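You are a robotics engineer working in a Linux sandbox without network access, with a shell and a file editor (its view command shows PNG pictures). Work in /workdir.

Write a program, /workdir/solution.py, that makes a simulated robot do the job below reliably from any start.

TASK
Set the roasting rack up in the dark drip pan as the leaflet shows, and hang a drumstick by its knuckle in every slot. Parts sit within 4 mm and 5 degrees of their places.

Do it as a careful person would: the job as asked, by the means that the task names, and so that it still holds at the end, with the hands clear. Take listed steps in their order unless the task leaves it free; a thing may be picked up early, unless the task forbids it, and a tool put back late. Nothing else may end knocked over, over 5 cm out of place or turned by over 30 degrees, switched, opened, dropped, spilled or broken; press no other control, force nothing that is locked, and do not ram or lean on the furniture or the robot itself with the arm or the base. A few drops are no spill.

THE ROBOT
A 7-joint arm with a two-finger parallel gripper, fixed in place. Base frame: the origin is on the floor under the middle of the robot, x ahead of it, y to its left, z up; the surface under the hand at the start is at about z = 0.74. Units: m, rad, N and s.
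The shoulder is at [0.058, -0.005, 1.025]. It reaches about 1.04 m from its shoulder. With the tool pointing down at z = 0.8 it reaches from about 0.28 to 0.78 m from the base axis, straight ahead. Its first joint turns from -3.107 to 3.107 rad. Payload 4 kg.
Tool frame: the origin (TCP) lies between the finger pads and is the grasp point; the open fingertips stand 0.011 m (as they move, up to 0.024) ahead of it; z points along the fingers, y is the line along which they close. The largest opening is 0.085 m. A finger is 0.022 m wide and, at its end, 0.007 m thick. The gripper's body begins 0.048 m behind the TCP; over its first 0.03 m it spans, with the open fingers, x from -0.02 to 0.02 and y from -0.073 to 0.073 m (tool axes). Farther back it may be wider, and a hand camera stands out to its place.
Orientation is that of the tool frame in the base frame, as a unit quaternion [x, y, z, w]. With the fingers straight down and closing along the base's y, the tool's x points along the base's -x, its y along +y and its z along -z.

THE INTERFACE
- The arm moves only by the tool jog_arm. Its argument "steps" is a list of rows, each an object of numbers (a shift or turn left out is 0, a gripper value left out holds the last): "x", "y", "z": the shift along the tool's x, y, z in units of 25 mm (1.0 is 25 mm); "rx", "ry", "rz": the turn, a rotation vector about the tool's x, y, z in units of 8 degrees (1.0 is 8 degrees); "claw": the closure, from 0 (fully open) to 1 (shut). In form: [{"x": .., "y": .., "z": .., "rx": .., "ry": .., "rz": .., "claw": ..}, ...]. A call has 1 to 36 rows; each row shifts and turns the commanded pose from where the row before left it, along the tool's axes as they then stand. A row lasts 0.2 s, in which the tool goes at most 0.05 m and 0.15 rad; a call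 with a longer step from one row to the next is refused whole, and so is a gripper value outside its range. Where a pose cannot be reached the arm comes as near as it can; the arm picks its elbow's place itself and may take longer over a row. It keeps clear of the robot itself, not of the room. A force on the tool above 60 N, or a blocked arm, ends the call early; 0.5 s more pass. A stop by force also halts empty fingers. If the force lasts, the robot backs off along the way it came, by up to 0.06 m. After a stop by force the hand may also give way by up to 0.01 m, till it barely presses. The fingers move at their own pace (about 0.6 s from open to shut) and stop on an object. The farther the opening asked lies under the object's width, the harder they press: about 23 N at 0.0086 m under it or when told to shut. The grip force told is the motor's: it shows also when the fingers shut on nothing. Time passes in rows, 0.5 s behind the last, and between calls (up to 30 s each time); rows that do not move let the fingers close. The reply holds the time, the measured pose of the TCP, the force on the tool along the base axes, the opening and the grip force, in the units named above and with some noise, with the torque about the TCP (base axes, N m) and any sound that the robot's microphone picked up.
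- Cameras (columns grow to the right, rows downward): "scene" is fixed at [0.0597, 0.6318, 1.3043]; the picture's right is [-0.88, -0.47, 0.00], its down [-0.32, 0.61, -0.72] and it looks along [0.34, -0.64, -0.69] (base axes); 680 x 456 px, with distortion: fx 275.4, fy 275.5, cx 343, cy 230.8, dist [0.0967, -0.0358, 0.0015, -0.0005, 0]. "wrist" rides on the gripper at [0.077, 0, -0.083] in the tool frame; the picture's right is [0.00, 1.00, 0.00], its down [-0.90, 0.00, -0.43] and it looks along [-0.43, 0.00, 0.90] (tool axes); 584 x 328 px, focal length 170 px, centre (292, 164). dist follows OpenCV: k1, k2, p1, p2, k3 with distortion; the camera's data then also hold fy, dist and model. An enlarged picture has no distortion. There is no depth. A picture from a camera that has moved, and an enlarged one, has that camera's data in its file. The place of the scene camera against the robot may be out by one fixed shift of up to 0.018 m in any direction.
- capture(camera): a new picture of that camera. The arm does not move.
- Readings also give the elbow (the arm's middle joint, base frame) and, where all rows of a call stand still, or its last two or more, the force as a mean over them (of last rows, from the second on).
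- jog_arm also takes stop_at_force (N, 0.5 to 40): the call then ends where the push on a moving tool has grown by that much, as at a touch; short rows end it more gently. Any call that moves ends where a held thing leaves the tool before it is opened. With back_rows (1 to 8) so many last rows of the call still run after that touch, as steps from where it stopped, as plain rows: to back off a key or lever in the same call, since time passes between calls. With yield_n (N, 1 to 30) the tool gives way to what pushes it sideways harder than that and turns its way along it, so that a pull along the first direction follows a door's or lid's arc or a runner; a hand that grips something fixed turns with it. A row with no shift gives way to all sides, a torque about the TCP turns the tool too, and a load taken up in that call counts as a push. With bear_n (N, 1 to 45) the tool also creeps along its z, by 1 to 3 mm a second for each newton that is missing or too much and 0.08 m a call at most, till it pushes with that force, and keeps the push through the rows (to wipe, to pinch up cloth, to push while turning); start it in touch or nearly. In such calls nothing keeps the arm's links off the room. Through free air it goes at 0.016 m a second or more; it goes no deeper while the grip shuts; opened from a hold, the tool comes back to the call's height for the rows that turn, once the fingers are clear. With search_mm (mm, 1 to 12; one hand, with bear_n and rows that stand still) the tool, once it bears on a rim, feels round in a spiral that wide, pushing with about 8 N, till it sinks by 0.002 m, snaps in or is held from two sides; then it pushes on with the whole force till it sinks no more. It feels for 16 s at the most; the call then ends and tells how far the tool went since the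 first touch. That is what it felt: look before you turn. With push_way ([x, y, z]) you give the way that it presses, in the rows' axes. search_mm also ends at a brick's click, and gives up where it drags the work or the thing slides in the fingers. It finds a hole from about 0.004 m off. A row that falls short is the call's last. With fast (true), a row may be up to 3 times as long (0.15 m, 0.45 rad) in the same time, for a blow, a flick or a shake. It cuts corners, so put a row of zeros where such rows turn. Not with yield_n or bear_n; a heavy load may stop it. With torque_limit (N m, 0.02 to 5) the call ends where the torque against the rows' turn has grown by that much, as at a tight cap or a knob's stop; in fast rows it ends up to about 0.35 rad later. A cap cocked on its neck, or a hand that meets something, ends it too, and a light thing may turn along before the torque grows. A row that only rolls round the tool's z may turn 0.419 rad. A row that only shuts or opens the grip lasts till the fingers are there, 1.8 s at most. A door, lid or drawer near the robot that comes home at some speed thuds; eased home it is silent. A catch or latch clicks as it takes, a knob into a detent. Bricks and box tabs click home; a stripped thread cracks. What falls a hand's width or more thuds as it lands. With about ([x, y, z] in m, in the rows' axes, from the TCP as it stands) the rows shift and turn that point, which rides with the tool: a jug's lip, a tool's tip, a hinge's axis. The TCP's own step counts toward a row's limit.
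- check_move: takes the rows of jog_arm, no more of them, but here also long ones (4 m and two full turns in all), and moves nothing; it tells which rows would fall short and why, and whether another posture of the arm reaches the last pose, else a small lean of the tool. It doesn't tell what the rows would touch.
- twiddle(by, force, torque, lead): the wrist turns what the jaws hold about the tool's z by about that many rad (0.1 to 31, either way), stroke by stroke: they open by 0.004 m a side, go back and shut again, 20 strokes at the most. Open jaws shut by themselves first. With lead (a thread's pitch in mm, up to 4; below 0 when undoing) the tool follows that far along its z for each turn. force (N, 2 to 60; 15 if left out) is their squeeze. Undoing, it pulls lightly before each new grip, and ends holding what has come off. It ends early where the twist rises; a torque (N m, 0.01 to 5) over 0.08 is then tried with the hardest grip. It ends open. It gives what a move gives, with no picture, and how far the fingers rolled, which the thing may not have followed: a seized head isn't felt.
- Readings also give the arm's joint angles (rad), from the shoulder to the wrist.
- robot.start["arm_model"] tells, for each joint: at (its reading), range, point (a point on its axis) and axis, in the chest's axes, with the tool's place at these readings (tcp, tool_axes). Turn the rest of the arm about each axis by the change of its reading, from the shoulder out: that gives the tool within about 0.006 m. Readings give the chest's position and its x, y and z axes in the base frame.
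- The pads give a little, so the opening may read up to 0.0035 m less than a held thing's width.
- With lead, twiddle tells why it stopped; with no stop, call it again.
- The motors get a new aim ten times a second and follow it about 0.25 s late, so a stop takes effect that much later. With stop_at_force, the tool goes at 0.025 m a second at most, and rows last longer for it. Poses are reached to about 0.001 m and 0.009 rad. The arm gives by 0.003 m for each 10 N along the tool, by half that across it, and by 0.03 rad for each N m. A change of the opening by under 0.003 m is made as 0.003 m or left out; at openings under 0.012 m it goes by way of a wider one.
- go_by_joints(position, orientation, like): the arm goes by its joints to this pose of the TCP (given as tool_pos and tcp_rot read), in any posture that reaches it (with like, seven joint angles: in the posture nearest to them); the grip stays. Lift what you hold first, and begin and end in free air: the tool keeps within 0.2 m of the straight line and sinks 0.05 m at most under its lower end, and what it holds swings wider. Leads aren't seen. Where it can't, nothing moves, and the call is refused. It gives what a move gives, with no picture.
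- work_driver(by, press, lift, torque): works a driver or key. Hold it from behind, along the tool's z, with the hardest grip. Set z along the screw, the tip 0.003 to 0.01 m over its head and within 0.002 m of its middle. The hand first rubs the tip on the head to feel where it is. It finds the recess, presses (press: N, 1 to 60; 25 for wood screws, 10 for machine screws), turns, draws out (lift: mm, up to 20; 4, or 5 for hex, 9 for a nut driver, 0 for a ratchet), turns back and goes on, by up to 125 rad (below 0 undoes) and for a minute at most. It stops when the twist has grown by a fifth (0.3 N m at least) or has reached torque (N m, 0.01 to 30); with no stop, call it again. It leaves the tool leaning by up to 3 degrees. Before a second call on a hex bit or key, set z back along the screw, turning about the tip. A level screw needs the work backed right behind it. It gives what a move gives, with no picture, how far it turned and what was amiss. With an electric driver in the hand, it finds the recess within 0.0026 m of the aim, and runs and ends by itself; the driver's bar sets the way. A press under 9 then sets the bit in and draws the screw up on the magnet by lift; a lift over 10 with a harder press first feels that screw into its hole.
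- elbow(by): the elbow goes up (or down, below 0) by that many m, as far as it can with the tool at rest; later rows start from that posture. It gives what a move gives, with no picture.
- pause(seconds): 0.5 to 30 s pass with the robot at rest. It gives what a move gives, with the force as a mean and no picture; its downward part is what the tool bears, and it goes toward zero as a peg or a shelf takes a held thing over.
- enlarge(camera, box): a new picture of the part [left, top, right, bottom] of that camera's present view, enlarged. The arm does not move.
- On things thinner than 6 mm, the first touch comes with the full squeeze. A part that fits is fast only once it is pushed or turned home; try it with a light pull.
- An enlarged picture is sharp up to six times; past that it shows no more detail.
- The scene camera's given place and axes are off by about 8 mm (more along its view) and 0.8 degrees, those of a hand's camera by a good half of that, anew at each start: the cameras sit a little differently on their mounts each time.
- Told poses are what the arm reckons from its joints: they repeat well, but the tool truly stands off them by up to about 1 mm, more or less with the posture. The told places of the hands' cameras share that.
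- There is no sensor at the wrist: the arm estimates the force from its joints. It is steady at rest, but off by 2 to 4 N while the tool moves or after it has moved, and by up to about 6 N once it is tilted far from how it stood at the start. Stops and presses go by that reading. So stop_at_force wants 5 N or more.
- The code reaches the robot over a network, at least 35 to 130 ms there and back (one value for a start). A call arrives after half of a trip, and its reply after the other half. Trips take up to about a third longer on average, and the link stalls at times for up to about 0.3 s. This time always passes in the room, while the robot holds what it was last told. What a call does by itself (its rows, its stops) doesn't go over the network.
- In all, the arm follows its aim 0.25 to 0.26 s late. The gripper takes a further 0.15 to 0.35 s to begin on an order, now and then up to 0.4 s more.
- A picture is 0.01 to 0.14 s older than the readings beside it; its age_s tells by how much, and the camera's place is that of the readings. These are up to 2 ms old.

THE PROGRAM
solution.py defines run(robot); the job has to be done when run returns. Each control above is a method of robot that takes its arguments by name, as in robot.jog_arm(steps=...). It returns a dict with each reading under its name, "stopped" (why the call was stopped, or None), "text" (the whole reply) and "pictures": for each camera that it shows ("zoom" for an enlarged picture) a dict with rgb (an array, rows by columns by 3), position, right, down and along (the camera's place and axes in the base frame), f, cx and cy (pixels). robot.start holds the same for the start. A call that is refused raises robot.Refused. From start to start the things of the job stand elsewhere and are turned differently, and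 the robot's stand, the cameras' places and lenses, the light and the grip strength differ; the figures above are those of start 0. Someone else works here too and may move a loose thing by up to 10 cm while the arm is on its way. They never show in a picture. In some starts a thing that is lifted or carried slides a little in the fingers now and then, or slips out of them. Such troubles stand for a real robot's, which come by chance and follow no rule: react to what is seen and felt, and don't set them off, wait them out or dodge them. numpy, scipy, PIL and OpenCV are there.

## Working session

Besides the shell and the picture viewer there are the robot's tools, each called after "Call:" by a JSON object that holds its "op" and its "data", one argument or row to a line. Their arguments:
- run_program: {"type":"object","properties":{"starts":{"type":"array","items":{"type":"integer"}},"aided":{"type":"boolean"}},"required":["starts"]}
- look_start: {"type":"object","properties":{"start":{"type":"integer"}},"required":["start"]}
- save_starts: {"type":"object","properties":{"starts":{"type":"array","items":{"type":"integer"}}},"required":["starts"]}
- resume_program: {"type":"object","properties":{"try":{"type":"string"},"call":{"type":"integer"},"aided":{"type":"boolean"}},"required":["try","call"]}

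Start 0 reads:
clock: 0.0
tool_pos: [0.5408, 0.0527, 1.0154]
tcp_rot: [0.0, 1.0, 0.0, 0.0]
wrist_force: [0.0, 0.0, 0.0]
moment: [0.0, 0.0, 0.0]
gripper_width: 0.0852
gripper_force: 0.0
joint angles: [-0.421, 0.607, -0.939, 1.365, 0.487, 1.407, 2.634]
elbow: [0.272, -0.1042, 1.3732]
chest position: [0.0001, 0.0001, 1.0247]
chest axes: [[1.0, 0.0, 0.0], [0.0, 1.0, 0.0], [0.0, 0.0, 1.0]]
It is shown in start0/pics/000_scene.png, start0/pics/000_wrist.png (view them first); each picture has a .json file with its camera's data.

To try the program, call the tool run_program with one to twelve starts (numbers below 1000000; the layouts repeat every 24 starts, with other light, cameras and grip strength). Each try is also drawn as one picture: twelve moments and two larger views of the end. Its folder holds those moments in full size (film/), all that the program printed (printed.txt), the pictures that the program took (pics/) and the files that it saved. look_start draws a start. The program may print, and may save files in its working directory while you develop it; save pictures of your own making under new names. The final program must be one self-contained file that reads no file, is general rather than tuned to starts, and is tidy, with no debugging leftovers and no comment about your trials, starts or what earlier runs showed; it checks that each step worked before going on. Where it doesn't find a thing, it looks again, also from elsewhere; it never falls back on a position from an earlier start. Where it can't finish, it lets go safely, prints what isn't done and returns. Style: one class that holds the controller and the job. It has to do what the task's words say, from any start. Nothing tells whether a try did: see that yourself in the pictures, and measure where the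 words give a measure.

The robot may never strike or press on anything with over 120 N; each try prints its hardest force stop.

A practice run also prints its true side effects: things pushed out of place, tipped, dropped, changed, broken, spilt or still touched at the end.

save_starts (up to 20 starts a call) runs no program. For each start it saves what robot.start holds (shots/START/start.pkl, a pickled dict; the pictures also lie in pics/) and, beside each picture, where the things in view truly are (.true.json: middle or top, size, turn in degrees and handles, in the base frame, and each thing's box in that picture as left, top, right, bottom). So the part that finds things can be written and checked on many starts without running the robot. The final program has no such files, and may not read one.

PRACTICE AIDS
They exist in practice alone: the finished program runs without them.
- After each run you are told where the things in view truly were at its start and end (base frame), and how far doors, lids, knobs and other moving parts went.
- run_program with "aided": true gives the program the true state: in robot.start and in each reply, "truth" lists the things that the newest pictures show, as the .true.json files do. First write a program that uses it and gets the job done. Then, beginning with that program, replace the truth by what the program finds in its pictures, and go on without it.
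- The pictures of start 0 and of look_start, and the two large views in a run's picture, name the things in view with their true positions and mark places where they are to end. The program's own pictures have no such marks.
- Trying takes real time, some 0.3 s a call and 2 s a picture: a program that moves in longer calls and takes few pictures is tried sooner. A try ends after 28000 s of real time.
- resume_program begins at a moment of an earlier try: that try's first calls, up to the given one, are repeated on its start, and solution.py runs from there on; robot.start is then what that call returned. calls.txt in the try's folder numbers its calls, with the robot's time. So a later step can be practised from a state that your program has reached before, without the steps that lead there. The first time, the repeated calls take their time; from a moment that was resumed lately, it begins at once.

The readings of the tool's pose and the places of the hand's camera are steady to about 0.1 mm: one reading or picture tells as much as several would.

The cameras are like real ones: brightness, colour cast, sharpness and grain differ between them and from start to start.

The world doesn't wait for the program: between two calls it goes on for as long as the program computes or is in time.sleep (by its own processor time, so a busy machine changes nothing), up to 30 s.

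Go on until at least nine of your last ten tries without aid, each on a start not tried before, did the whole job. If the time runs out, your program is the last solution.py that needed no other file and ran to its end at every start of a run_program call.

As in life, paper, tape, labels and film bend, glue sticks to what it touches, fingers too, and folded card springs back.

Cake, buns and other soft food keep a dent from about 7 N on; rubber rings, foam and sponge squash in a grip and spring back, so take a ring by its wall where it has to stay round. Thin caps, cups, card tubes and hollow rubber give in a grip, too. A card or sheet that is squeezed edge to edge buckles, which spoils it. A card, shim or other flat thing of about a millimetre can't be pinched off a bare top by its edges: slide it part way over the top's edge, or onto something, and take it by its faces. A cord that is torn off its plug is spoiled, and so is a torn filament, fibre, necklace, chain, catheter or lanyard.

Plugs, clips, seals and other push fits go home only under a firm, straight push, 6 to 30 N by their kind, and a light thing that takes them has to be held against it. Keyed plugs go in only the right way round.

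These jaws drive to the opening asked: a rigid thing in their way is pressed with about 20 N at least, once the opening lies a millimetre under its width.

```bash
cd /workdir && ls -laR . | head -50 && cat start0/pics/*.json && nproc && free -g && python3 -c "import numpy, scipy, cv2, PIL, sys; print(sys.version, numpy.__version__, scipy.__version__, cv2.__version__, PIL.__version__)"
```

```text
.:
total 16
drwxr-xr-x  4 agent agent 4096 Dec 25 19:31 .
drwxr-xr-x 22 root  root  4096 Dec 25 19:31 ..
drwxr-xr-x  2 agent agent 4096 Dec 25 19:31 pics
drwxr-xr-x  3 agent agent 4096 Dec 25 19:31 start0

./pics:
total 8
drwxr-xr-x 2 agent agent 4096 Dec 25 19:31 .
drwxr-xr-x 4 agent agent 4096 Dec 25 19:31 ..

./start0:
total 12
drwxr-xr-x 3 agent agent 4096 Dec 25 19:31 .
drwxr-xr-x 4 agent agent 4096 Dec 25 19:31 ..
drwxr-xr-x 2 agent agent 4096 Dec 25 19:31 pics

./start0/pics:
total 772
drwxr-xr-x 2 agent agent   4096 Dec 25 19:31 .
drwxr-xr-x 3 agent agent   4096 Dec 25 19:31 ..
-rw-r--r-- 1 agent agent    278 Jan  1  1970 000_scene.json
-rw-r--r-- 1 agent agent 487251 Jan  1  1970 000_scene.png
-rw-r--r-- 1 agent agent    196 Jan  1  1970 000_wrist.json
-rw-r--r-- 1 agent agent 284828 Jan  1  1970 000_wrist.png
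{"position": [0.0597, 0.6318, 1.3043], "right": [-0.8829, -0.4695, 0.0], "down": [-0.3241, 0.6096, -0.7234], "along": [0.3396, -0.6388, -0.6904], "f": 275.4, "cx": 343.0, "cy": 230.8, "fy": 275.5, "dist": [0.0967, -0.0358, 0.0015, -0.0005, 0], "model": "radial", "age_s": 0.042}{"position": [0.4641, 0.0527, 1.0988], "right": [-0.0001, 1.0, 0.0009], "down": [0.9024, -0.0003, 0.4308], "along": [0.4308, 0.0008, -0.9024], "f": 169.7, "cx": 292.0, "cy": 164.0, "age_s": 0.037}2
               total        used        free      shared  buff/cache   available
Mem:               3           0           3           0           0           3
Swap:              0           0           0
3.13.15 (main, Aug  5 2026, 12:25:43) [GCC 15.3.0] 2.3.5 1.16.1 4.12.0 12.3.0
```

View /workdir/start0/pics/000_scene.png

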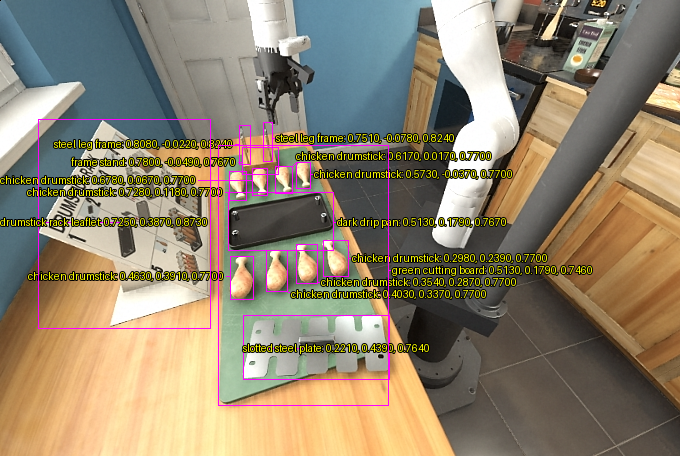

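View /workdir/start0/pics/000_wrist.png

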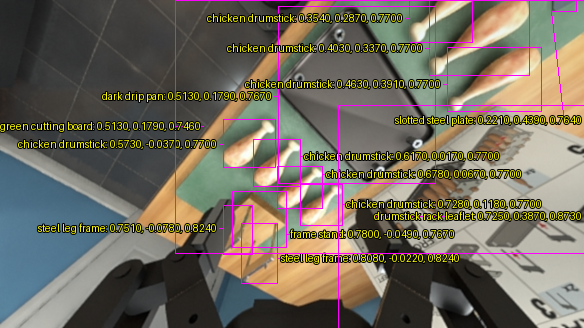

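Call:
{"op": "save_starts", "data": {
  "starts": [0,1,2,3,4,5,6,7,8,9,10,11]
}}

```text
shots/0: start.pkl, pics/000_scene.true.json, pics/000_wrist.true.json
shots/1: start.pkl, pics/000_scene.true.json, pics/000_wrist.true.json
shots/2: start.pkl, pics/000_scene.true.json, pics/000_wrist.true.json
shots/3: start.pkl, pics/000_scene.true.json, pics/000_wrist.true.json
shots/4: start.pkl, pics/000_scene.true.json, pics/000_wrist.true.json
shots/5: start.pkl, pics/000_scene.true.json, pics/000_wrist.true.json
shots/6: start.pkl, pics/000_scene.true.json, pics/000_wrist.true.json
shots/7: start.pkl, pics/000_scene.true.json, pics/000_wrist.true.json
shots/8: start.pkl, pics/000_scene.true.json, pics/000_wrist.true.json
shots/9: start.pkl, pics/000_scene.true.json, pics/000_wrist.true.json
shots/10: start.pkl, pics/000_scene.true.json, pics/000_wrist.true.json
shots/11: start.pkl, pics/000_scene.true.json, pics/000_wrist.true.json
```

```bash
cd /workdir && ls -R shots/0 && cat shots/0/pics/000_scene.true.json && python3 -c "
import pickle
s=pickle.load(open('shots/0/start.pkl','rb'))
for k,v in s.items():
    if k=='pictures':
        for c,p in v.items(): print(c,{a:(b if a!='rgb' else b.shape) for a,b in p.items()})
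    else: print(k,':',v)
"
```

```text
shots/0:
pics
start.pkl

shots/0/pics:
000_scene.json
000_scene.png
000_scene.true.json
000_wrist.json
000_wrist.png
000_wrist.true.json
{"time_s": 0.0, "things": [{"name": "dark drip pan", "centre": [0.513, 0.179, 0.767], "size": [0.17, 0.285, 0.03], "yaw": -45.0, "tilt": 0, "foot_top_z": [0.752, 0.782], "box": [228, 192, 333, 250]}, {"name": "steel leg frame", "centre": [0.751, -0.078, 0.824], "size": [0.098, 0.007, 0.133], "yaw": -45.0, "tilt": 2, "foot_top_z": [0.757, 0.89], "box": [263, 122, 272, 161]}, {"name": "steel leg frame", "centre": [0.808, -0.022, 0.824], "size": [0.098, 0.007, 0.133], "yaw": -45.0, "tilt": 2, "foot_top_z": [0.757, 0.89], "box": [239, 125, 250, 164]}, {"name": "slotted steel plate", "centre": [0.221, 0.439, 0.764], "size": [0.11, 0.27, 0.025], "yaw": -60.0, "tilt": 0, "foot_top_z": [0.752, 0.777], "box": [243, 315, 389, 379]}, {"name": "chicken drumstick", "centre": [0.298, 0.239, 0.77], "size": [0.046, 0.041, 0.123], "yaw": 48.0, "tilt": 96, "foot_top_z": [0.743, 0.797], "box": [323, 240, 348, 276]}, {"name": "chicken drumstick", "centre": [0.354, 0.287, 0.77], "size": [0.046, 0.041, 0.123], "yaw": 45.0, "tilt": 96, "foot_top_z": [0.743, 0.797], "box": [296, 244, 317, 283]}, {"name": "chicken drumstick", "centre": [0.403, 0.337, 0.77], "size": [0.046, 0.041, 0.123], "yaw": 40.0, "tilt": 96, "foot_top_z": [0.743, 0.797], "box": [266, 250, 287, 291]}, {"name": "chicken drumstick", "centre": [0.463, 0.391, 0.77], "size": [0.046, 0.041, 0.123], "yaw": 44.0, "tilt": 96, "foot_top_z": [0.743, 0.797], "box": [230, 256, 253, 299]}, {"name": "chicken drumstick", "centre": [0.573, -0.037, 0.77], "size": [0.046, 0.041, 0.123], "yaw": -140.0, "tilt": 96, "foot_top_z": [0.743, 0.797], "box": [296, 162, 310, 188]},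 {"name": "chicken drumstick", "centre": [0.617, 0.017, 0.77], "size": [0.046, 0.041, 0.123], "yaw": -134.0, "tilt": 96, "foot_top_z": [0.743, 0.797], "box": [275, 166, 292, 193]}, {"name": "chicken drumstick", "centre": [0.678, 0.067, 0.77], "size": [0.046, 0.041, 0.123], "yaw": -136.0, "tilt": 96, "foot_top_z": [0.743, 0.797], "box": [252, 168, 267, 195]}, {"name": "chicken drumstick", "centre": [0.728, 0.118, 0.77], "size": [0.046, 0.041, 0.123], "yaw": -131.0, "tilt": 96, "foot_top_z": [0.743, 0.797], "box": [229, 171, 246, 200]}, {"name": "green cutting board", "centre": [0.513, 0.179, 0.746], "size": [0.88, 0.32, 0.012], "yaw": -45.0, "tilt": 0, "foot_top_z": [0.74, 0.752], "box": [218, 145, 388, 405]}, {"name": "frame stand", "centre": [0.78, -0.049, 0.767], "size": [0.115, 0.115, 0.03], "yaw": -45.0, "tilt": 0, "foot_top_z": [0.752, 0.782], "box": [242, 147, 278, 174]}, {"name": "drumstick rack leaflet", "centre": [0.725, 0.387, 0.873], "size": [0.42, 0.193, 0.265], "yaw": -42.0, "tilt": 0, "foot_top_z": [0.74, 1.005], "box": [38, 119, 210, 328]}]}stopped : None
text : clock: 0.0
tool_pos: [0.5408, 0.0527, 1.0154]
tcp_rot: [0.0, 1.0, 0.0, 0.0]
wrist_force: [0.0, 0.0, 0.0]
moment: [0.0, 0.0, 0.0]
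gripper_width: 0.0852
gripper_force: 0.0
joint angles: [-0.421, 0.607, -0.939, 1.365, 0.487, 1.407, 2.634]
elbow: [0.272, -0.1042, 1.3732]
chest position: [0.0001, 0.0001, 1.0247]
chest axes: [[1.0, 0.0, 0.0], [0.0, 1.0, 0.0], [0.0, 0.0, 1.0]]
clock : 0.0
tool_pos : [0.5408, 0.0527, 1.0154]
tcp_rot : [0.0, 1.0, 0.0, 0.0]
wrist_force : [0.0, 0.0, 0.0]
moment : [0.0, 0.0, 0.0]
gripper_width : 0.0852
gripper_force : 0.0
joint angles : [-0.421, 0.607, -0.939, 1.365, 0.487, 1.407, 2.634]
elbow : [0.272, -0.1042, 1.3732]
chest position : [0.0001, 0.0001, 1.0247]
chest axes : [[1.0, 0.0, 0.0], [0.0, 1.0, 0.0], [0.0, 0.0, 1.0]]
scene {'position': array([0.0597, 0.6318, 1.3043]), 'right': array([-0.8829, -0.4695,  0.    ]), 'down': array([-0.3241,  0.6096, -0.7234]), 'along': array([ 0.3396, -0.6388, -0.6904]), 'f': 275.4, 'cx': 343.0, 'cy': 230.8, 'fy': 275.5, 'dist': array([ 0.0967, -0.0358,  0.0015, -0.0005,  0.    ]), 'model': 'radial', 'age_s': 0.042, 'rgb': (456, 680, 3)}
wrist {'position': array([0.4641, 0.0527, 1.0988]), 'right': array([-1.e-04,  1.e+00,  9.e-04]), 'down': array([ 9.024e-01, -3.000e-04,  4.308e-01]), 'along': array([ 4.308e-01,  8.000e-04, -9.024e-01]), 'f': 169.7, 'cx': 292.0, 'cy': 164.0, 'age_s': 0.037, 'rgb': (328, 584, 3)}
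arm_model : {'at': [-0.42045, 0.60807, -0.93986, 1.3652, 0.4866, 1.40708, 2.633], 'range': [[-3.05433, 3.05433], [-2.19911, 2.19911], [-3.05433, 3.05433], [0.03491, 2.53073], [-3.05433, 3.05433], [-2.04204, 2.04204], [-3.05433, 3.05433]], 'point': [[0.06, 0.0, -0.1284], [0.0578, -0.0049, 0.0], [0.1649, -0.0598, 0.1727], [0.2723, -0.1037, 0.3483], [0.4496, 0.0016, 0.3174], [0.5408, 0.0527, 0.3002], [0.5408, 0.0529, 0.1327]], 'axis': [[0.0, 0.0, 1.0], [0.4081, 0.9129, 0.0], [-0.5215, 0.2332, -0.8208], [-0.3642, 0.809, 0.4613], [-0.8618, -0.4806, 0.1623], [-0.487, 0.8734, -0.0001], [-0.0006, -0.0002, 1.0]], 'slides': [False, False, False, False, False, False, False], 'tcp': [0.5409, 0.0529, -0.0093], 'tool_axes': [[-1.0, -0.0001, -0.0006], [-0.0001, 1.0, 0.0002], [0.0006, 0.0002, -1.0]]}
```

```bash
cd /workdir && python3 -c "
import pickle,json,numpy as np
from PIL import Image
ims=[];ws=[]
for i in range(12):
    s=pickle.load(open(f'shots/{i}/start.pkl','rb'))
    ims.append(s['scene']['rgb']); ws.append(s['wrist']['rgb'])
    print(i, s['tool_pos'], s['tcp_rot'], s['scene']['position'], s['scene']['along'], s['scene']['f'], s['wrist']['f'], s['scene']['rgb'].shape, s['wrist']['rgb'].shape, s['chest position'])
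    t=json.load(open(f'shots/{i}/pics/000_scene.true.json'))
    for th in t['things']: print('    ',th['name'],th['centre'],th['size'],th['yaw'],th['tilt'])
Image.fromarray(np.vstack([np.hstack(ims[i*2:i*2+2]) for i in range(3)])).save('m1.png')
Image.fromarray(np.vstack([np.hstack(ims[6+i*2:6+i*2+2]) for i in range(3)])).save('m2.png')
Image.fromarray(np.vstack([np.hstack(ws[i*3:i*3+3]) for i in range(4)])).save('m3.png')
"
```

```text
Traceback (most recent call last):
  File "<string>", line 7, in <module>
    ims.append(s['scene']['rgb']); ws.append(s['wrist']['rgb'])
               ~^^^^^^^^^
KeyError: 'scene'
```

View /workdir/m1.png

```text
The path /workdir/m1.png does not exist. Please provide a valid path.
```

View /workdir/m3.png

```text
The path /workdir/m3.png does not exist. Please provide a valid path.
```

```bash
cd /workdir && python3 -c "
import pickle,json,numpy as np
from PIL import Image
ims=[];ws=[]
for i in range(12):
    s0=pickle.load(open(f'shots/{i}/start.pkl','rb')); s=dict(s0); s.update(s0['pictures'])
    ims.append(s['scene']['rgb']); ws.append(s['wrist']['rgb'])
    print(i, s['tool_pos'], s['tcp_rot'], s['scene']['position'], s['scene']['along'], s['scene']['f'], s['wrist']['f'], s['scene']['rgb'].shape, s['wrist']['rgb'].shape, s['chest position'])
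    t=json.load(open(f'shots/{i}/pics/000_scene.true.json'))
    for th in t['things']: print('    ',th['name'],th['centre'],th['size'],th['yaw'],th['tilt'])
Image.fromarray(np.vstack([np.hstack(ims[i*2:i*2+2]) for i in range(3)])).save('m1.png')
Image.fromarray(np.vstack([np.hstack(ims[6+i*2:6+i*2+2]) for i in range(3)])).save('m2.png')
Image.fromarray(np.vstack([np.hstack(ws[i*3:i*3+3]) for i in range(4)])).save('m3.png')
"
```

```text
0 [0.5408, 0.0527, 1.0154] [0.0, 1.0, 0.0, 0.0] [0.0597 0.6318 1.3043] [ 0.3396 -0.6388 -0.6904] 275.4 169.7 (456, 680, 3) (328, 584, 3) [0.0001, 0.0001, 1.0247]
     dark drip pan [0.513, 0.179, 0.767] [0.17, 0.285, 0.03] -45.0 0
     steel leg frame [0.751, -0.078, 0.824] [0.098, 0.007, 0.133] -45.0 2
     steel leg frame [0.808, -0.022, 0.824] [0.098, 0.007, 0.133] -45.0 2
     slotted steel plate [0.221, 0.439, 0.764] [0.11, 0.27, 0.025] -60.0 0
     chicken drumstick [0.298, 0.239, 0.77] [0.046, 0.041, 0.123] 48.0 96
     chicken drumstick [0.354, 0.287, 0.77] [0.046, 0.041, 0.123] 45.0 96
     chicken drumstick [0.403, 0.337, 0.77] [0.046, 0.041, 0.123] 40.0 96
     chicken drumstick [0.463, 0.391, 0.77] [0.046, 0.041, 0.123] 44.0 96
     chicken drumstick [0.573, -0.037, 0.77] [0.046, 0.041, 0.123] -140.0 96
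     chicken drumstick [0.617, 0.017, 0.77] [0.046, 0.041, 0.123] -134.0 96
     chicken drumstick [0.678, 0.067, 0.77] [0.046, 0.041, 0.123] -136.0 96
     chicken drumstick [0.728, 0.118, 0.77] [0.046, 0.041, 0.123] -131.0 96
     green cutting board [0.513, 0.179, 0.746] [0.88, 0.32, 0.012] -45.0 0
     frame stand [0.78, -0.049, 0.767] [0.115, 0.115, 0.03] -45.0 0
     drumstick rack leaflet [0.725, 0.387, 0.873] [0.42, 0.193, 0.265] -42.0 0
1 [0.2821, 0.3633, 1.0298] [0.0, 1.0, 0.001, 0.0] [0.3988 0.4991 1.2956] [-0.0438 -0.0332 -0.9985] 247.2 169.7 (456, 680, 3) (328, 584, 3) [0.0, -0.0, 1.0247]
     dark drip pan [0.494, 0.274, 0.767] [0.17, 0.285, 0.03] -43.0 0
     steel leg frame [0.742, 0.027, 0.824] [0.098, 0.007, 0.133] -43.0 2
     steel leg frame [0.797, 0.085, 0.824] [0.098, 0.007, 0.133] -43.0 2
     slotted steel plate [0.208, 0.582, 0.764] [0.11, 0.27, 0.025] -106.0 0
     chicken drumstick [0.277, 0.325, 0.77] [0.046, 0.041, 0.123] 50.0 96
     chicken drumstick [0.33, 0.375, 0.77] [0.046, 0.041, 0.123] 47.0 96
     chicken drumstick [0.378, 0.428, 0.77] [0.046, 0.041, 0.123] 43.0 96
     chicken drumstick [0.435, 0.484, 0.77] [0.046, 0.041, 0.123] 46.0 96
     chicken drumstick [0.563, 0.06, 0.77] [0.046, 0.041, 0.123] -137.0 96
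     chicken drumstick [0.605, 0.117, 0.77] [0.046, 0.041, 0.123] -131.0 96
     chicken drumstick [0.664, 0.169, 0.77] [0.046, 0.041, 0.123] -134.0 96
     chicken drumstick [0.711, 0.222, 0.77] [0.046, 0.041, 0.123] -129.0 96
     green cutting board [0.494, 0.274, 0.746] [0.88, 0.32, 0.012] -43.0 0
2 [0.1502, 0.4348, 0.9912] [0.0, 1.0, 0.0, 0.0] [0.3991 0.6385 1.458 ] [-0.0307 -0.404  -0.9142] 270.4 169.7 (456, 680, 3) (328, 584, 3) [0.0001, 0.0001, 1.0247]
     dark drip pan [0.558, 0.204, 0.767] [0.17, 0.285, 0.03] -47.0 0
     steel leg frame [0.79, -0.058, 0.824] [0.098, 0.007, 0.133] -47.0 2
     steel leg frame [0.849, -0.003, 0.824] [0.098, 0.007, 0.133] -47.0 2
     slotted steel plate [0.277, 0.532, 0.764] [0.11, 0.27, 0.025] 25.0 0
     chicken drumstick [0.345, 0.269, 0.77] [0.046, 0.041, 0.123] 46.0 96
     chicken drumstick [0.401, 0.315, 0.77] [0.046, 0.041, 0.123] 44.0 96
     chicken drumstick [0.452, 0.365, 0.77] [0.046, 0.041, 0.123] 39.0 96
     chicken drumstick [0.512, 0.417, 0.77] [0.046, 0.041, 0.123] 43.0 96
     chicken drumstick [0.614, -0.013, 0.77] [0.046, 0.041, 0.123] -141.0 96
     chicken drumstick [0.659, 0.04, 0.77] [0.046, 0.041, 0.123] -135.0 96
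     chicken drumstick [0.721, 0.089, 0.77] [0.046, 0.041, 0.123] -137.0 96
     chicken drumstick [0.772, 0.138, 0.77] [0.046, 0.041, 0.123] -133.0 96
     herb rub tin [-0.019, 0.709, 0.752] [0.051, 0.051, 0.024] -34.0 0
3 [0.3131, 0.3552, 1.0839] [0.0, 1.0, -0.001, -0.001] [0.3888 0.6393 1.4391] [-0.3935 -0.3751 -0.8393] 247.2 169.7 (456, 680, 3) (328, 584, 3) [0.0003, 0.0001, 1.0246]
     dark drip pan [0.549, 0.345, 0.767] [0.17, 0.285, 0.03] -46.0 0
     steel leg frame [0.783, 0.085, 0.824] [0.098, 0.007, 0.133] -46.0 2
     steel leg frame [0.841, 0.141, 0.824] [0.098, 0.007, 0.133] -46.0 2
     slotted steel plate [0.223, 0.649, 0.764] [0.11, 0.27, 0.025] -52.0 10
     chicken drumstick [0.334, 0.408, 0.77] [0.046, 0.041, 0.123] 47.0 96
     chicken drumstick [0.391, 0.455, 0.77] [0.046, 0.041, 0.123] 44.0 96
     chicken drumstick [0.441, 0.505, 0.77] [0.046, 0.041, 0.123] 40.0 96
     chicken drumstick [0.501, 0.558, 0.77] [0.046, 0.041, 0.123] 43.0 96
     chicken drumstick [0.606, 0.128, 0.77] [0.046, 0.041, 0.123] -141.0 96
     chicken drumstick [0.651, 0.182, 0.77] [0.046, 0.041, 0.123] -135.0 96
     chicken drumstick [0.712, 0.231, 0.77] [0.046, 0.041, 0.123] -137.0 96
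     chicken drumstick [0.763, 0.281, 0.77] [0.046, 0.041, 0.123] -132.0 96
     green cutting board [0.549, 0.345, 0.746] [0.88, 0.32, 0.012] -46.0 0
4 [0.46, -0.006, 1.0675] [0.0, 1.0, 0.0, 0.001] [0.3878 0.6373 1.4616] [-0.43   -0.4445 -0.7858] 247.2 169.7 (456, 680, 3) (328, 584, 3) [0.0001, 0.0, 1.0247]
     dark drip pan [0.561, 0.19, 0.767] [0.17, 0.285, 0.03] -46.0 0
     steel leg frame [0.797, -0.068, 0.824] [0.098, 0.007, 0.133] -46.0 2
     steel leg frame [0.854, -0.012, 0.824] [0.098, 0.007, 0.133] -46.0 2
     slotted steel plate [0.291, 0.526, 0.764] [0.11, 0.27, 0.025] 21.0 0
     chicken drumstick [0.346, 0.251, 0.77] [0.046, 0.041, 0.123] 47.0 96
     chicken drumstick [0.402, 0.299, 0.77] [0.046, 0.041, 0.123] 45.0 96
     chicken drumstick [0.452, 0.349, 0.77] [0.046, 0.041, 0.123] 40.0 96
     chicken drumstick [0.511, 0.402, 0.77] [0.046, 0.041, 0.123] 43.0 96
     chicken drumstick [0.62, -0.026, 0.77] [0.046, 0.041, 0.123] -140.0 96
     chicken drumstick [0.664, 0.028, 0.77] [0.046, 0.041, 0.123] -134.0 96
     chicken drumstick [0.725, 0.078, 0.77] [0.046, 0.041, 0.123] -136.0 96
     chicken drumstick [0.775, 0.128, 0.77] [0.046, 0.041, 0.123] -132.0 96
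     green cutting board [0.561, 0.19, 0.746] [0.88, 0.32, 0.012] -46.0 0
5 [0.4818, 0.2518, 1.0209] [0.0, 1.0, 0.0, 0.0] [0.3952 0.6378 1.4587] [-0.1697 -0.4269 -0.8882] 283.5 169.7 (456, 680, 3) (328, 584, 3) [0.0, -0.0001, 1.025]
     dark drip pan [0.523, 0.24, 0.767] [0.17, 0.285, 0.03] -46.0 0
     steel leg frame [0.759, -0.019, 0.824] [0.098, 0.007, 0.133] -46.0 2
     steel leg frame [0.816, 0.036, 0.824] [0.098, 0.007, 0.133] -46.0 2
     slotted steel plate [0.245, 0.497, 0.764] [0.11, 0.27, 0.025] -28.0 0
     chicken drumstick [0.309, 0.302, 0.77] [0.046, 0.041, 0.123] 47.0 96
     chicken drumstick [0.365, 0.349, 0.77] [0.046, 0.041, 0.123] 44.0 96
     chicken drumstick [0.415, 0.399, 0.77] [0.046, 0.041, 0.123] 40.0 96
     chicken drumstick [0.474, 0.452, 0.77] [0.046, 0.041, 0.123] 43.0 96
     chicken drumstick [0.582, 0.023, 0.77] [0.046, 0.041, 0.123] -140.0 96
     chicken drumstick [0.626, 0.077, 0.77] [0.046, 0.041, 0.123] -134.0 96
     chicken drumstick [0.687, 0.127, 0.77] [0.046, 0.041, 0.123] -136.0 96
     chicken drumstick [0.737, 0.177, 0.77] [0.046, 0.041, 0.123] -132.0 96
     green cutting board [0.523, 0.24, 0.746] [0.88, 0.32, 0.012] -46.0 0
     drumstick rack leaflet [0.808, 0.433, 0.873] [0.42, 0.193, 0.265] -40.0 0
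6 [0.1413, 0.4286, 1.0331] [0.0, 1.0, 0.0, 0.0] [0.3959 0.641  1.4563] [-0.1442 -0.3165 -0.9376] 344.8 169.7 (456, 680, 3) (328, 584, 3) [-0.0002, 0.0002, 1.0248]
     dark drip pan [0.423, 0.335, 0.767] [0.17, 0.285, 0.03] -46.0 0
     steel leg frame [0.659, 0.076, 0.824] [0.098, 0.007, 0.133] -46.0 2
     steel leg frame [0.717, 0.132, 0.824] [0.098, 0.007, 0.133] -46.0 2
     slotted steel plate [0.178, 0.584, 0.764] [0.11, 0.27, 0.025] -46.0 0
     chicken drumstick [0.208, 0.396, 0.77] [0.046, 0.041, 0.123] 47.0 96
     chicken drumstick [0.264, 0.443, 0.77] [0.046, 0.041, 0.123] 45.0 96
     chicken drumstick [0.314, 0.493, 0.77] [0.046, 0.041, 0.123] 40.0 96
     chicken drumstick [0.373, 0.547, 0.77] [0.046, 0.041, 0.123] 44.0 96
     chicken drumstick [0.482, 0.118, 0.77] [0.046, 0.041, 0.123] -140.0 96
     chicken drumstick [0.526, 0.172, 0.77] [0.046, 0.041, 0.123] -134.0 96
     chicken drumstick [0.588, 0.222, 0.77] [0.046, 0.041, 0.123] -136.0 96
     chicken drumstick [0.637, 0.273, 0.77] [0.046, 0.041, 0.123] -132.0 96
     green cutting board [0.423, 0.335, 0.746] [0.88, 0.32, 0.012] -46.0 0
7 [0.4745, 0.1937, 1.0284] [0.002, 1.0, 0.0, 0.0] [0.0632 0.6386 1.3014] [ 0.4603 -0.4014 -0.7918] 260.3 169.7 (456, 680, 3) (328, 584, 3) [0.0, -0.0, 1.0246]
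     dark drip pan [0.551, 0.304, 0.767] [0.17, 0.285, 0.03] -46.0 0
     steel leg frame [0.788, 0.046, 0.824] [0.098, 0.007, 0.133] -46.0 2
     steel leg frame [0.845, 0.102, 0.824] [0.098, 0.007, 0.133] -46.0 2
     slotted steel plate [0.219, 0.561, 0.764] [0.11, 0.27, 0.025] -138.0 0
     chicken drumstick [0.336, 0.365, 0.77] [0.046, 0.041, 0.123] 48.0 96
     chicken drumstick [0.392, 0.412, 0.77] [0.046, 0.041, 0.123] 45.0 96
     chicken drumstick [0.442, 0.463, 0.77] [0.046, 0.041, 0.123] 40.0 96
     chicken drumstick [0.501, 0.516, 0.77] [0.046, 0.041, 0.123] 44.0 96
     chicken drumstick [0.611, 0.088, 0.77] [0.046, 0.041, 0.123] -140.0 96
     chicken drumstick [0.655, 0.142, 0.77] [0.046, 0.041, 0.123] -134.0 96
     chicken drumstick [0.716, 0.192, 0.77] [0.046, 0.041, 0.123] -136.0 96
     chicken drumstick [0.766, 0.242, 0.77] [0.046, 0.041, 0.123] -132.0 96
     green cutting board [0.551, 0.304, 0.746] [0.88, 0.32, 0.012] -46.0 0
     frame stand [0.818, 0.076, 0.767] [0.115, 0.115, 0.03] -46.0 0
8 [0.0419, 0.4582, 1.0022] [0.0, 1.0, 0.001, 0.0] [0.219  0.6361 1.4582] [-0.038  -0.4907 -0.8705] 292.2 169.7 (456, 680, 3) (328, 584, 3) [0.0, 0.0, 1.0248]
     dark drip pan [0.447, 0.31, 0.767] [0.17, 0.285, 0.03] -46.0 0
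     steel leg frame [0.682, 0.05, 0.824] [0.098, 0.007, 0.133] -46.0 2
     steel leg frame [0.739, 0.106, 0.824] [0.098, 0.007, 0.133] -46.0 2
     slotted steel plate [0.205, 0.562, 0.764] [0.11, 0.27, 0.025] -46.0 0
     chicken drumstick [0.233, 0.373, 0.77] [0.046, 0.041, 0.123] 47.0 96
     chicken drumstick [0.289, 0.42, 0.77] [0.046, 0.041, 0.123] 44.0 96
     chicken drumstick [0.34, 0.47, 0.77] [0.046, 0.041, 0.123] 39.0 96
     chicken drumstick [0.4, 0.523, 0.77] [0.046, 0.041, 0.123] 43.0 96
     chicken drumstick [0.505, 0.093, 0.77] [0.046, 0.041, 0.123] -141.0 96
     chicken drumstick [0.55, 0.147, 0.77] [0.046, 0.041, 0.123] -135.0 96
     chicken drumstick [0.611, 0.196, 0.77] [0.046, 0.041, 0.123] -137.0 96
     chicken drumstick [0.661, 0.247, 0.77] [0.046, 0.041, 0.123] -132.0 96
9 [0.2747, 0.3687, 1.0442] [0.0, 1.0, 0.0, 0.0] [0.3977 0.4964 1.2959] [-0.0811 -0.1276 -0.9885] 247.2 169.7 (456, 680, 3) (328, 584, 3) [-0.0001, -0.0, 1.0248]
     dark drip pan [0.553, 0.233, 0.767] [0.17, 0.285, 0.03] -45.0 0
     steel leg frame [0.791, -0.024, 0.824] [0.098, 0.007, 0.133] -45.0 2
     steel leg frame [0.848, 0.033, 0.824] [0.098, 0.007, 0.133] -45.0 2
     slotted steel plate [0.234, 0.484, 0.764] [0.11, 0.27, 0.025] 106.0 0
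     chicken drumstick [0.337, 0.293, 0.77] [0.046, 0.041, 0.123] 48.0 96
     chicken drumstick [0.393, 0.34, 0.77] [0.046, 0.041, 0.123] 45.0 96
     chicken drumstick [0.442, 0.391, 0.77] [0.046, 0.041, 0.123] 40.0 96
     chicken drumstick [0.501, 0.445, 0.77] [0.046, 0.041, 0.123] 44.0 96
     chicken drumstick [0.613, 0.017, 0.77] [0.046, 0.041, 0.123] -140.0 96
     chicken drumstick [0.657, 0.072, 0.77] [0.046, 0.041, 0.123] -134.0 96
     chicken drumstick [0.718, 0.122, 0.77] [0.046, 0.041, 0.123] -136.0 96
     chicken drumstick [0.768, 0.173, 0.77] [0.046, 0.041, 0.123] -131.0 96
     green cutting board [0.553, 0.233, 0.746] [0.88, 0.32, 0.012] -45.0 0
10 [0.49, 0.1762, 1.0196] [-0.002, 1.0, 0.001, 0.0] [0.2275 0.6366 1.3   ] [ 0.2652 -0.4687 -0.8426] 251.6 169.7 (456, 680, 3) (328, 584, 3) [-0.0001, 0.0002, 1.0247]
     dark drip pan [0.545, 0.216, 0.767] [0.17, 0.285, 0.03] -44.0 0
     steel leg frame [0.789, -0.035, 0.824] [0.098, 0.007, 0.133] -44.0 2
     steel leg frame [0.845, 0.023, 0.824] [0.098, 0.007, 0.133] -44.0 2
     slotted steel plate [0.231, 0.513, 0.764] [0.11, 0.27, 0.025] -23.0 0
     chicken drumstick [0.328, 0.27, 0.77] [0.046, 0.041, 0.123] 49.0 96
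     chicken drumstick [0.383, 0.319, 0.77] [0.046, 0.041, 0.123] 46.0 96
     chicken drumstick [0.431, 0.371, 0.77] [0.046, 0.041, 0.123] 42.0 96
     chicken drumstick [0.489, 0.426, 0.77] [0.046, 0.041, 0.123] 45.0 96
     chicken drumstick [0.611, 0.001, 0.77] [0.046, 0.041, 0.123] -138.0 96
     chicken drumstick [0.653, 0.057, 0.77] [0.046, 0.041, 0.123] -132.0 96
     chicken drumstick [0.713, 0.108, 0.77] [0.046, 0.041, 0.123] -135.0 96
     chicken drumstick [0.761, 0.16, 0.77] [0.046, 0.041, 0.123] -130.0 96
     green cutting board [0.545, 0.216, 0.746] [0.88, 0.32, 0.012] -44.0 0
11 [0.3578, 0.2891, 1.0822] [0.0, 1.0, 0.0, 0.0] [0.219  0.6395 1.2975] [-0.0333 -0.3694 -0.9287] 247.2 169.7 (456, 680, 3) (328, 584, 3) [0.0001, 0.0, 1.0248]
     dark drip pan [0.535, 0.353, 0.767] [0.17, 0.285, 0.03] -45.0 0
     steel leg frame [0.773, 0.096, 0.824] [0.098, 0.007, 0.133] -45.0 2
     steel leg frame [0.83, 0.152, 0.824] [0.098, 0.007, 0.133] -45.0 2
     slotted steel plate [0.246, 0.668, 0.764] [0.11, 0.27, 0.025] -71.0 0
     chicken drumstick [0.32, 0.412, 0.77] [0.046, 0.041, 0.123] 48.0 96
     chicken drumstick [0.375, 0.46, 0.77] [0.046, 0.041, 0.123] 45.0 96
     chicken drumstick [0.425, 0.511, 0.77] [0.046, 0.041, 0.123] 40.0 96
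     chicken drumstick [0.484, 0.564, 0.77] [0.046, 0.041, 0.123] 44.0 96
     chicken drumstick [0.596, 0.136, 0.77] [0.046, 0.041, 0.123] -140.0 96
     chicken drumstick [0.639, 0.191, 0.77] [0.046, 0.041, 0.123] -134.0 96
     chicken drumstick [0.7, 0.241, 0.77] [0.046, 0.041, 0.123] -136.0 96
     chicken drumstick [0.75, 0.292, 0.77] [0.046, 0.041, 0.123] -131.0 96
     green cutting board [0.535, 0.353, 0.746] [0.88, 0.32, 0.012] -45.0 0
```

View /workdir/m1.png

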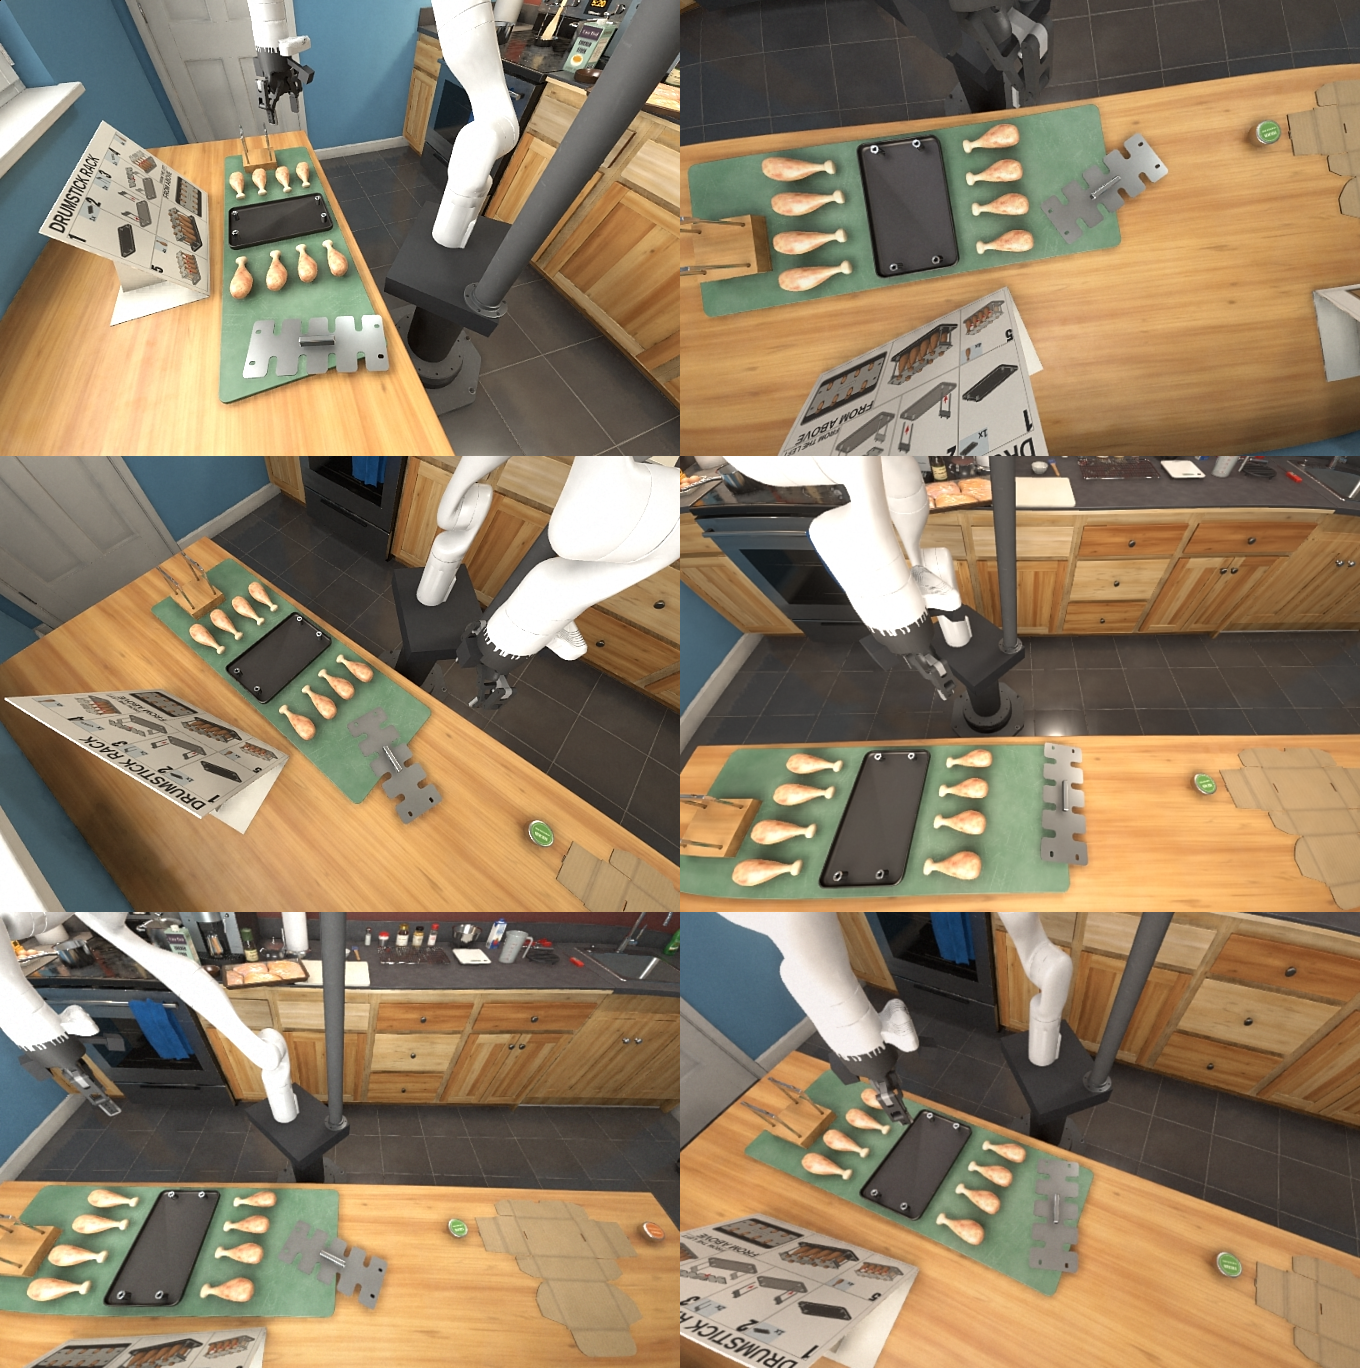

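View /workdir/m3.png

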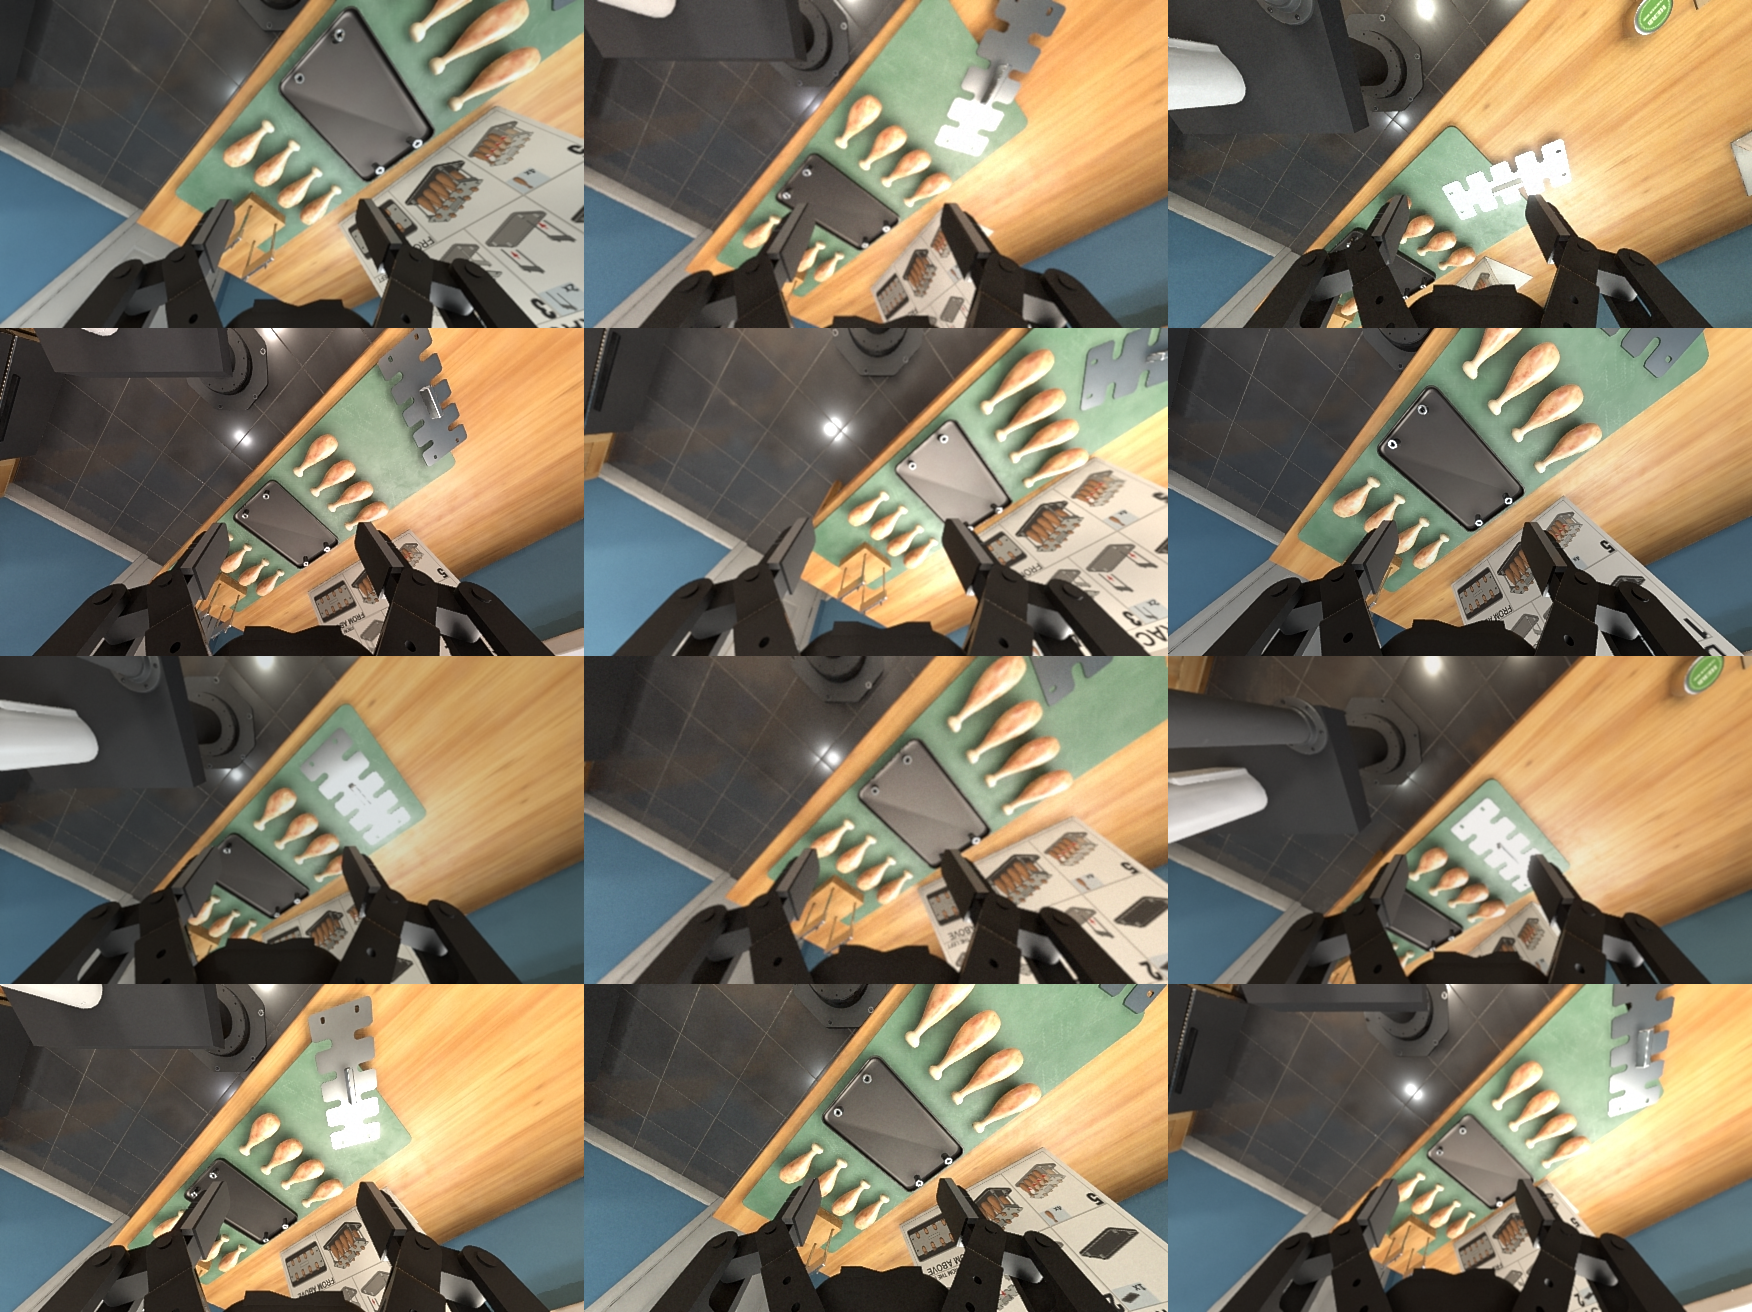

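```bash
mkdir -p /workdir/dev && cd /workdir && cat > dev/base.py <<'EOF'
import numpy as np, cv2, pickle, json
from scipy.spatial.transform import Rotation as Rot

def unit(v):
    v=np.asarray(v,float); return v/np.linalg.norm(v)
def frame(z,x):
    z=unit(z); x=np.asarray(x,float); x=unit(x-z*(x@z)); return np.column_stack([x,np.cross(z,x),z])
CAM=np.array([0.077,0,-0.083]); ALONG=unit([-0.43,0,0.90]); DOWN=unit([-0.90,0,-0.43])
class B:
    def __init__(s,robot):
        s.r=robot; s.take(robot.start); s.claw=0.0; s.log=[]
    def take(s,rep):
        s.rep=rep
        if 'tool_pos' in rep:
            s.p=np.array(rep['tool_pos']); s.R=Rot.from_quat(rep['tcp_rot']).as_matrix()
        return rep
    def rows(s,way,step=0.04,astep=0.13):
        p,R=s.p,s.R; out=[]
        for q,Q in way:
            q=np.asarray(q,float)
            rv=Rot.from_matrix(R.T@Q).as_rotvec()
            n=max(1,int(np.ceil(max(np.linalg.norm(q-p)/step,np.linalg.norm(rv)/astep))))
            d=(q-p)/n; dR=Rot.from_rotvec(rv/n).as_matrix()
            for i in range(n):
                t=R.T@d/0.025; r=np.degrees(rv/n)/8
                out.append(dict(x=t[0],y=t[1],z=t[2],rx=r[0],ry=r[1],rz=r[2])); R=R@dR
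            p=q
        return [{k:float(v) for k,v in r.items()} for r in out]
    def go(s,p,R=None,step=0.04,**kw):
        R=s.R if R is None else R
        rows=s.rows([(p,R)],step)
        for i in range(0,len(rows),36):
            s.take(s.r.jog_arm(steps=rows[i:i+36],**kw))
        print('go',np.round(p,4),'err',np.round((s.p-p)*1000,1),np.round(np.degrees(Rot.from_matrix(s.R@R.T).as_rotvec()),2),s.rep['stopped'],s.rep['wrist_force'],s.rep['joint angles'],list(s.rep['pictures']))
        return s.rep
    def campose(s,eye,target,up):
        a=unit(np.asarray(target)-eye); d=-np.asarray(up,float); d=unit(d-a*(a@d))
        C=np.column_stack([np.cross(d,a),d,a]); T=np.column_stack([[0,1,0],DOWN,ALONG])
        R=C@T.T
        return np.asarray(eye)-R@CAM,R
    def thing(s,name):
        return [t for t in s.truth if t['name']==name]
EOF
cat > dev/ex1.py <<'EOF'
def run(robot):
    b=B(robot)
    print(robot.start['truth'])
    T=robot.start['truth']; T=T['things'] if isinstance(T,dict) else T
    b.truth=T
    r=robot.enlarge(camera='scene',box=[30,110,230,330]); print(r['text'], {k:v for k,v in r['pictures']['zoom'].items() if k!='rgb'}, r['pictures']['zoom']['rgb'].shape)
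    robot.enlarge(camera='scene',box=[225,112,300,182])
    robot.enlarge(camera='scene',box=[220,180,340,260])
    robot.enlarge(camera='scene',box=[235,300,395,390])
    pan=b.thing('dark drip pan')[0]; c=np.array(pan['centre']); a=np.radians(pan['yaw'])
    u=np.array([np.cos(a),np.sin(a),0]); v=np.array([-np.sin(a),np.cos(a),0]); z=np.array([0,0,1.])
    lf=np.array(b.thing('drumstick rack leaflet')[0]['centre'])
    p,R=b.campose(c+0.0*v+0.33*z,lf,z); print(robot.check_move(steps=b.rows([(p,R)]))['text'])
    b.go(p,R)
    print(b.rep['text'])
    robot.capture(camera='wrist')
    robot.enlarge(camera='wrist',box=[130,40,460,280])
    p,R=b.campose(c+0.30*z,c,v*-1); b.go(p,R)
    robot.capture(camera='wrist')
    robot.enlarge(camera='wrist',box=[230,70,354,250])
EOF
cat dev/base.py dev/ex1.py > solution.py
```

```text
(no output)
```

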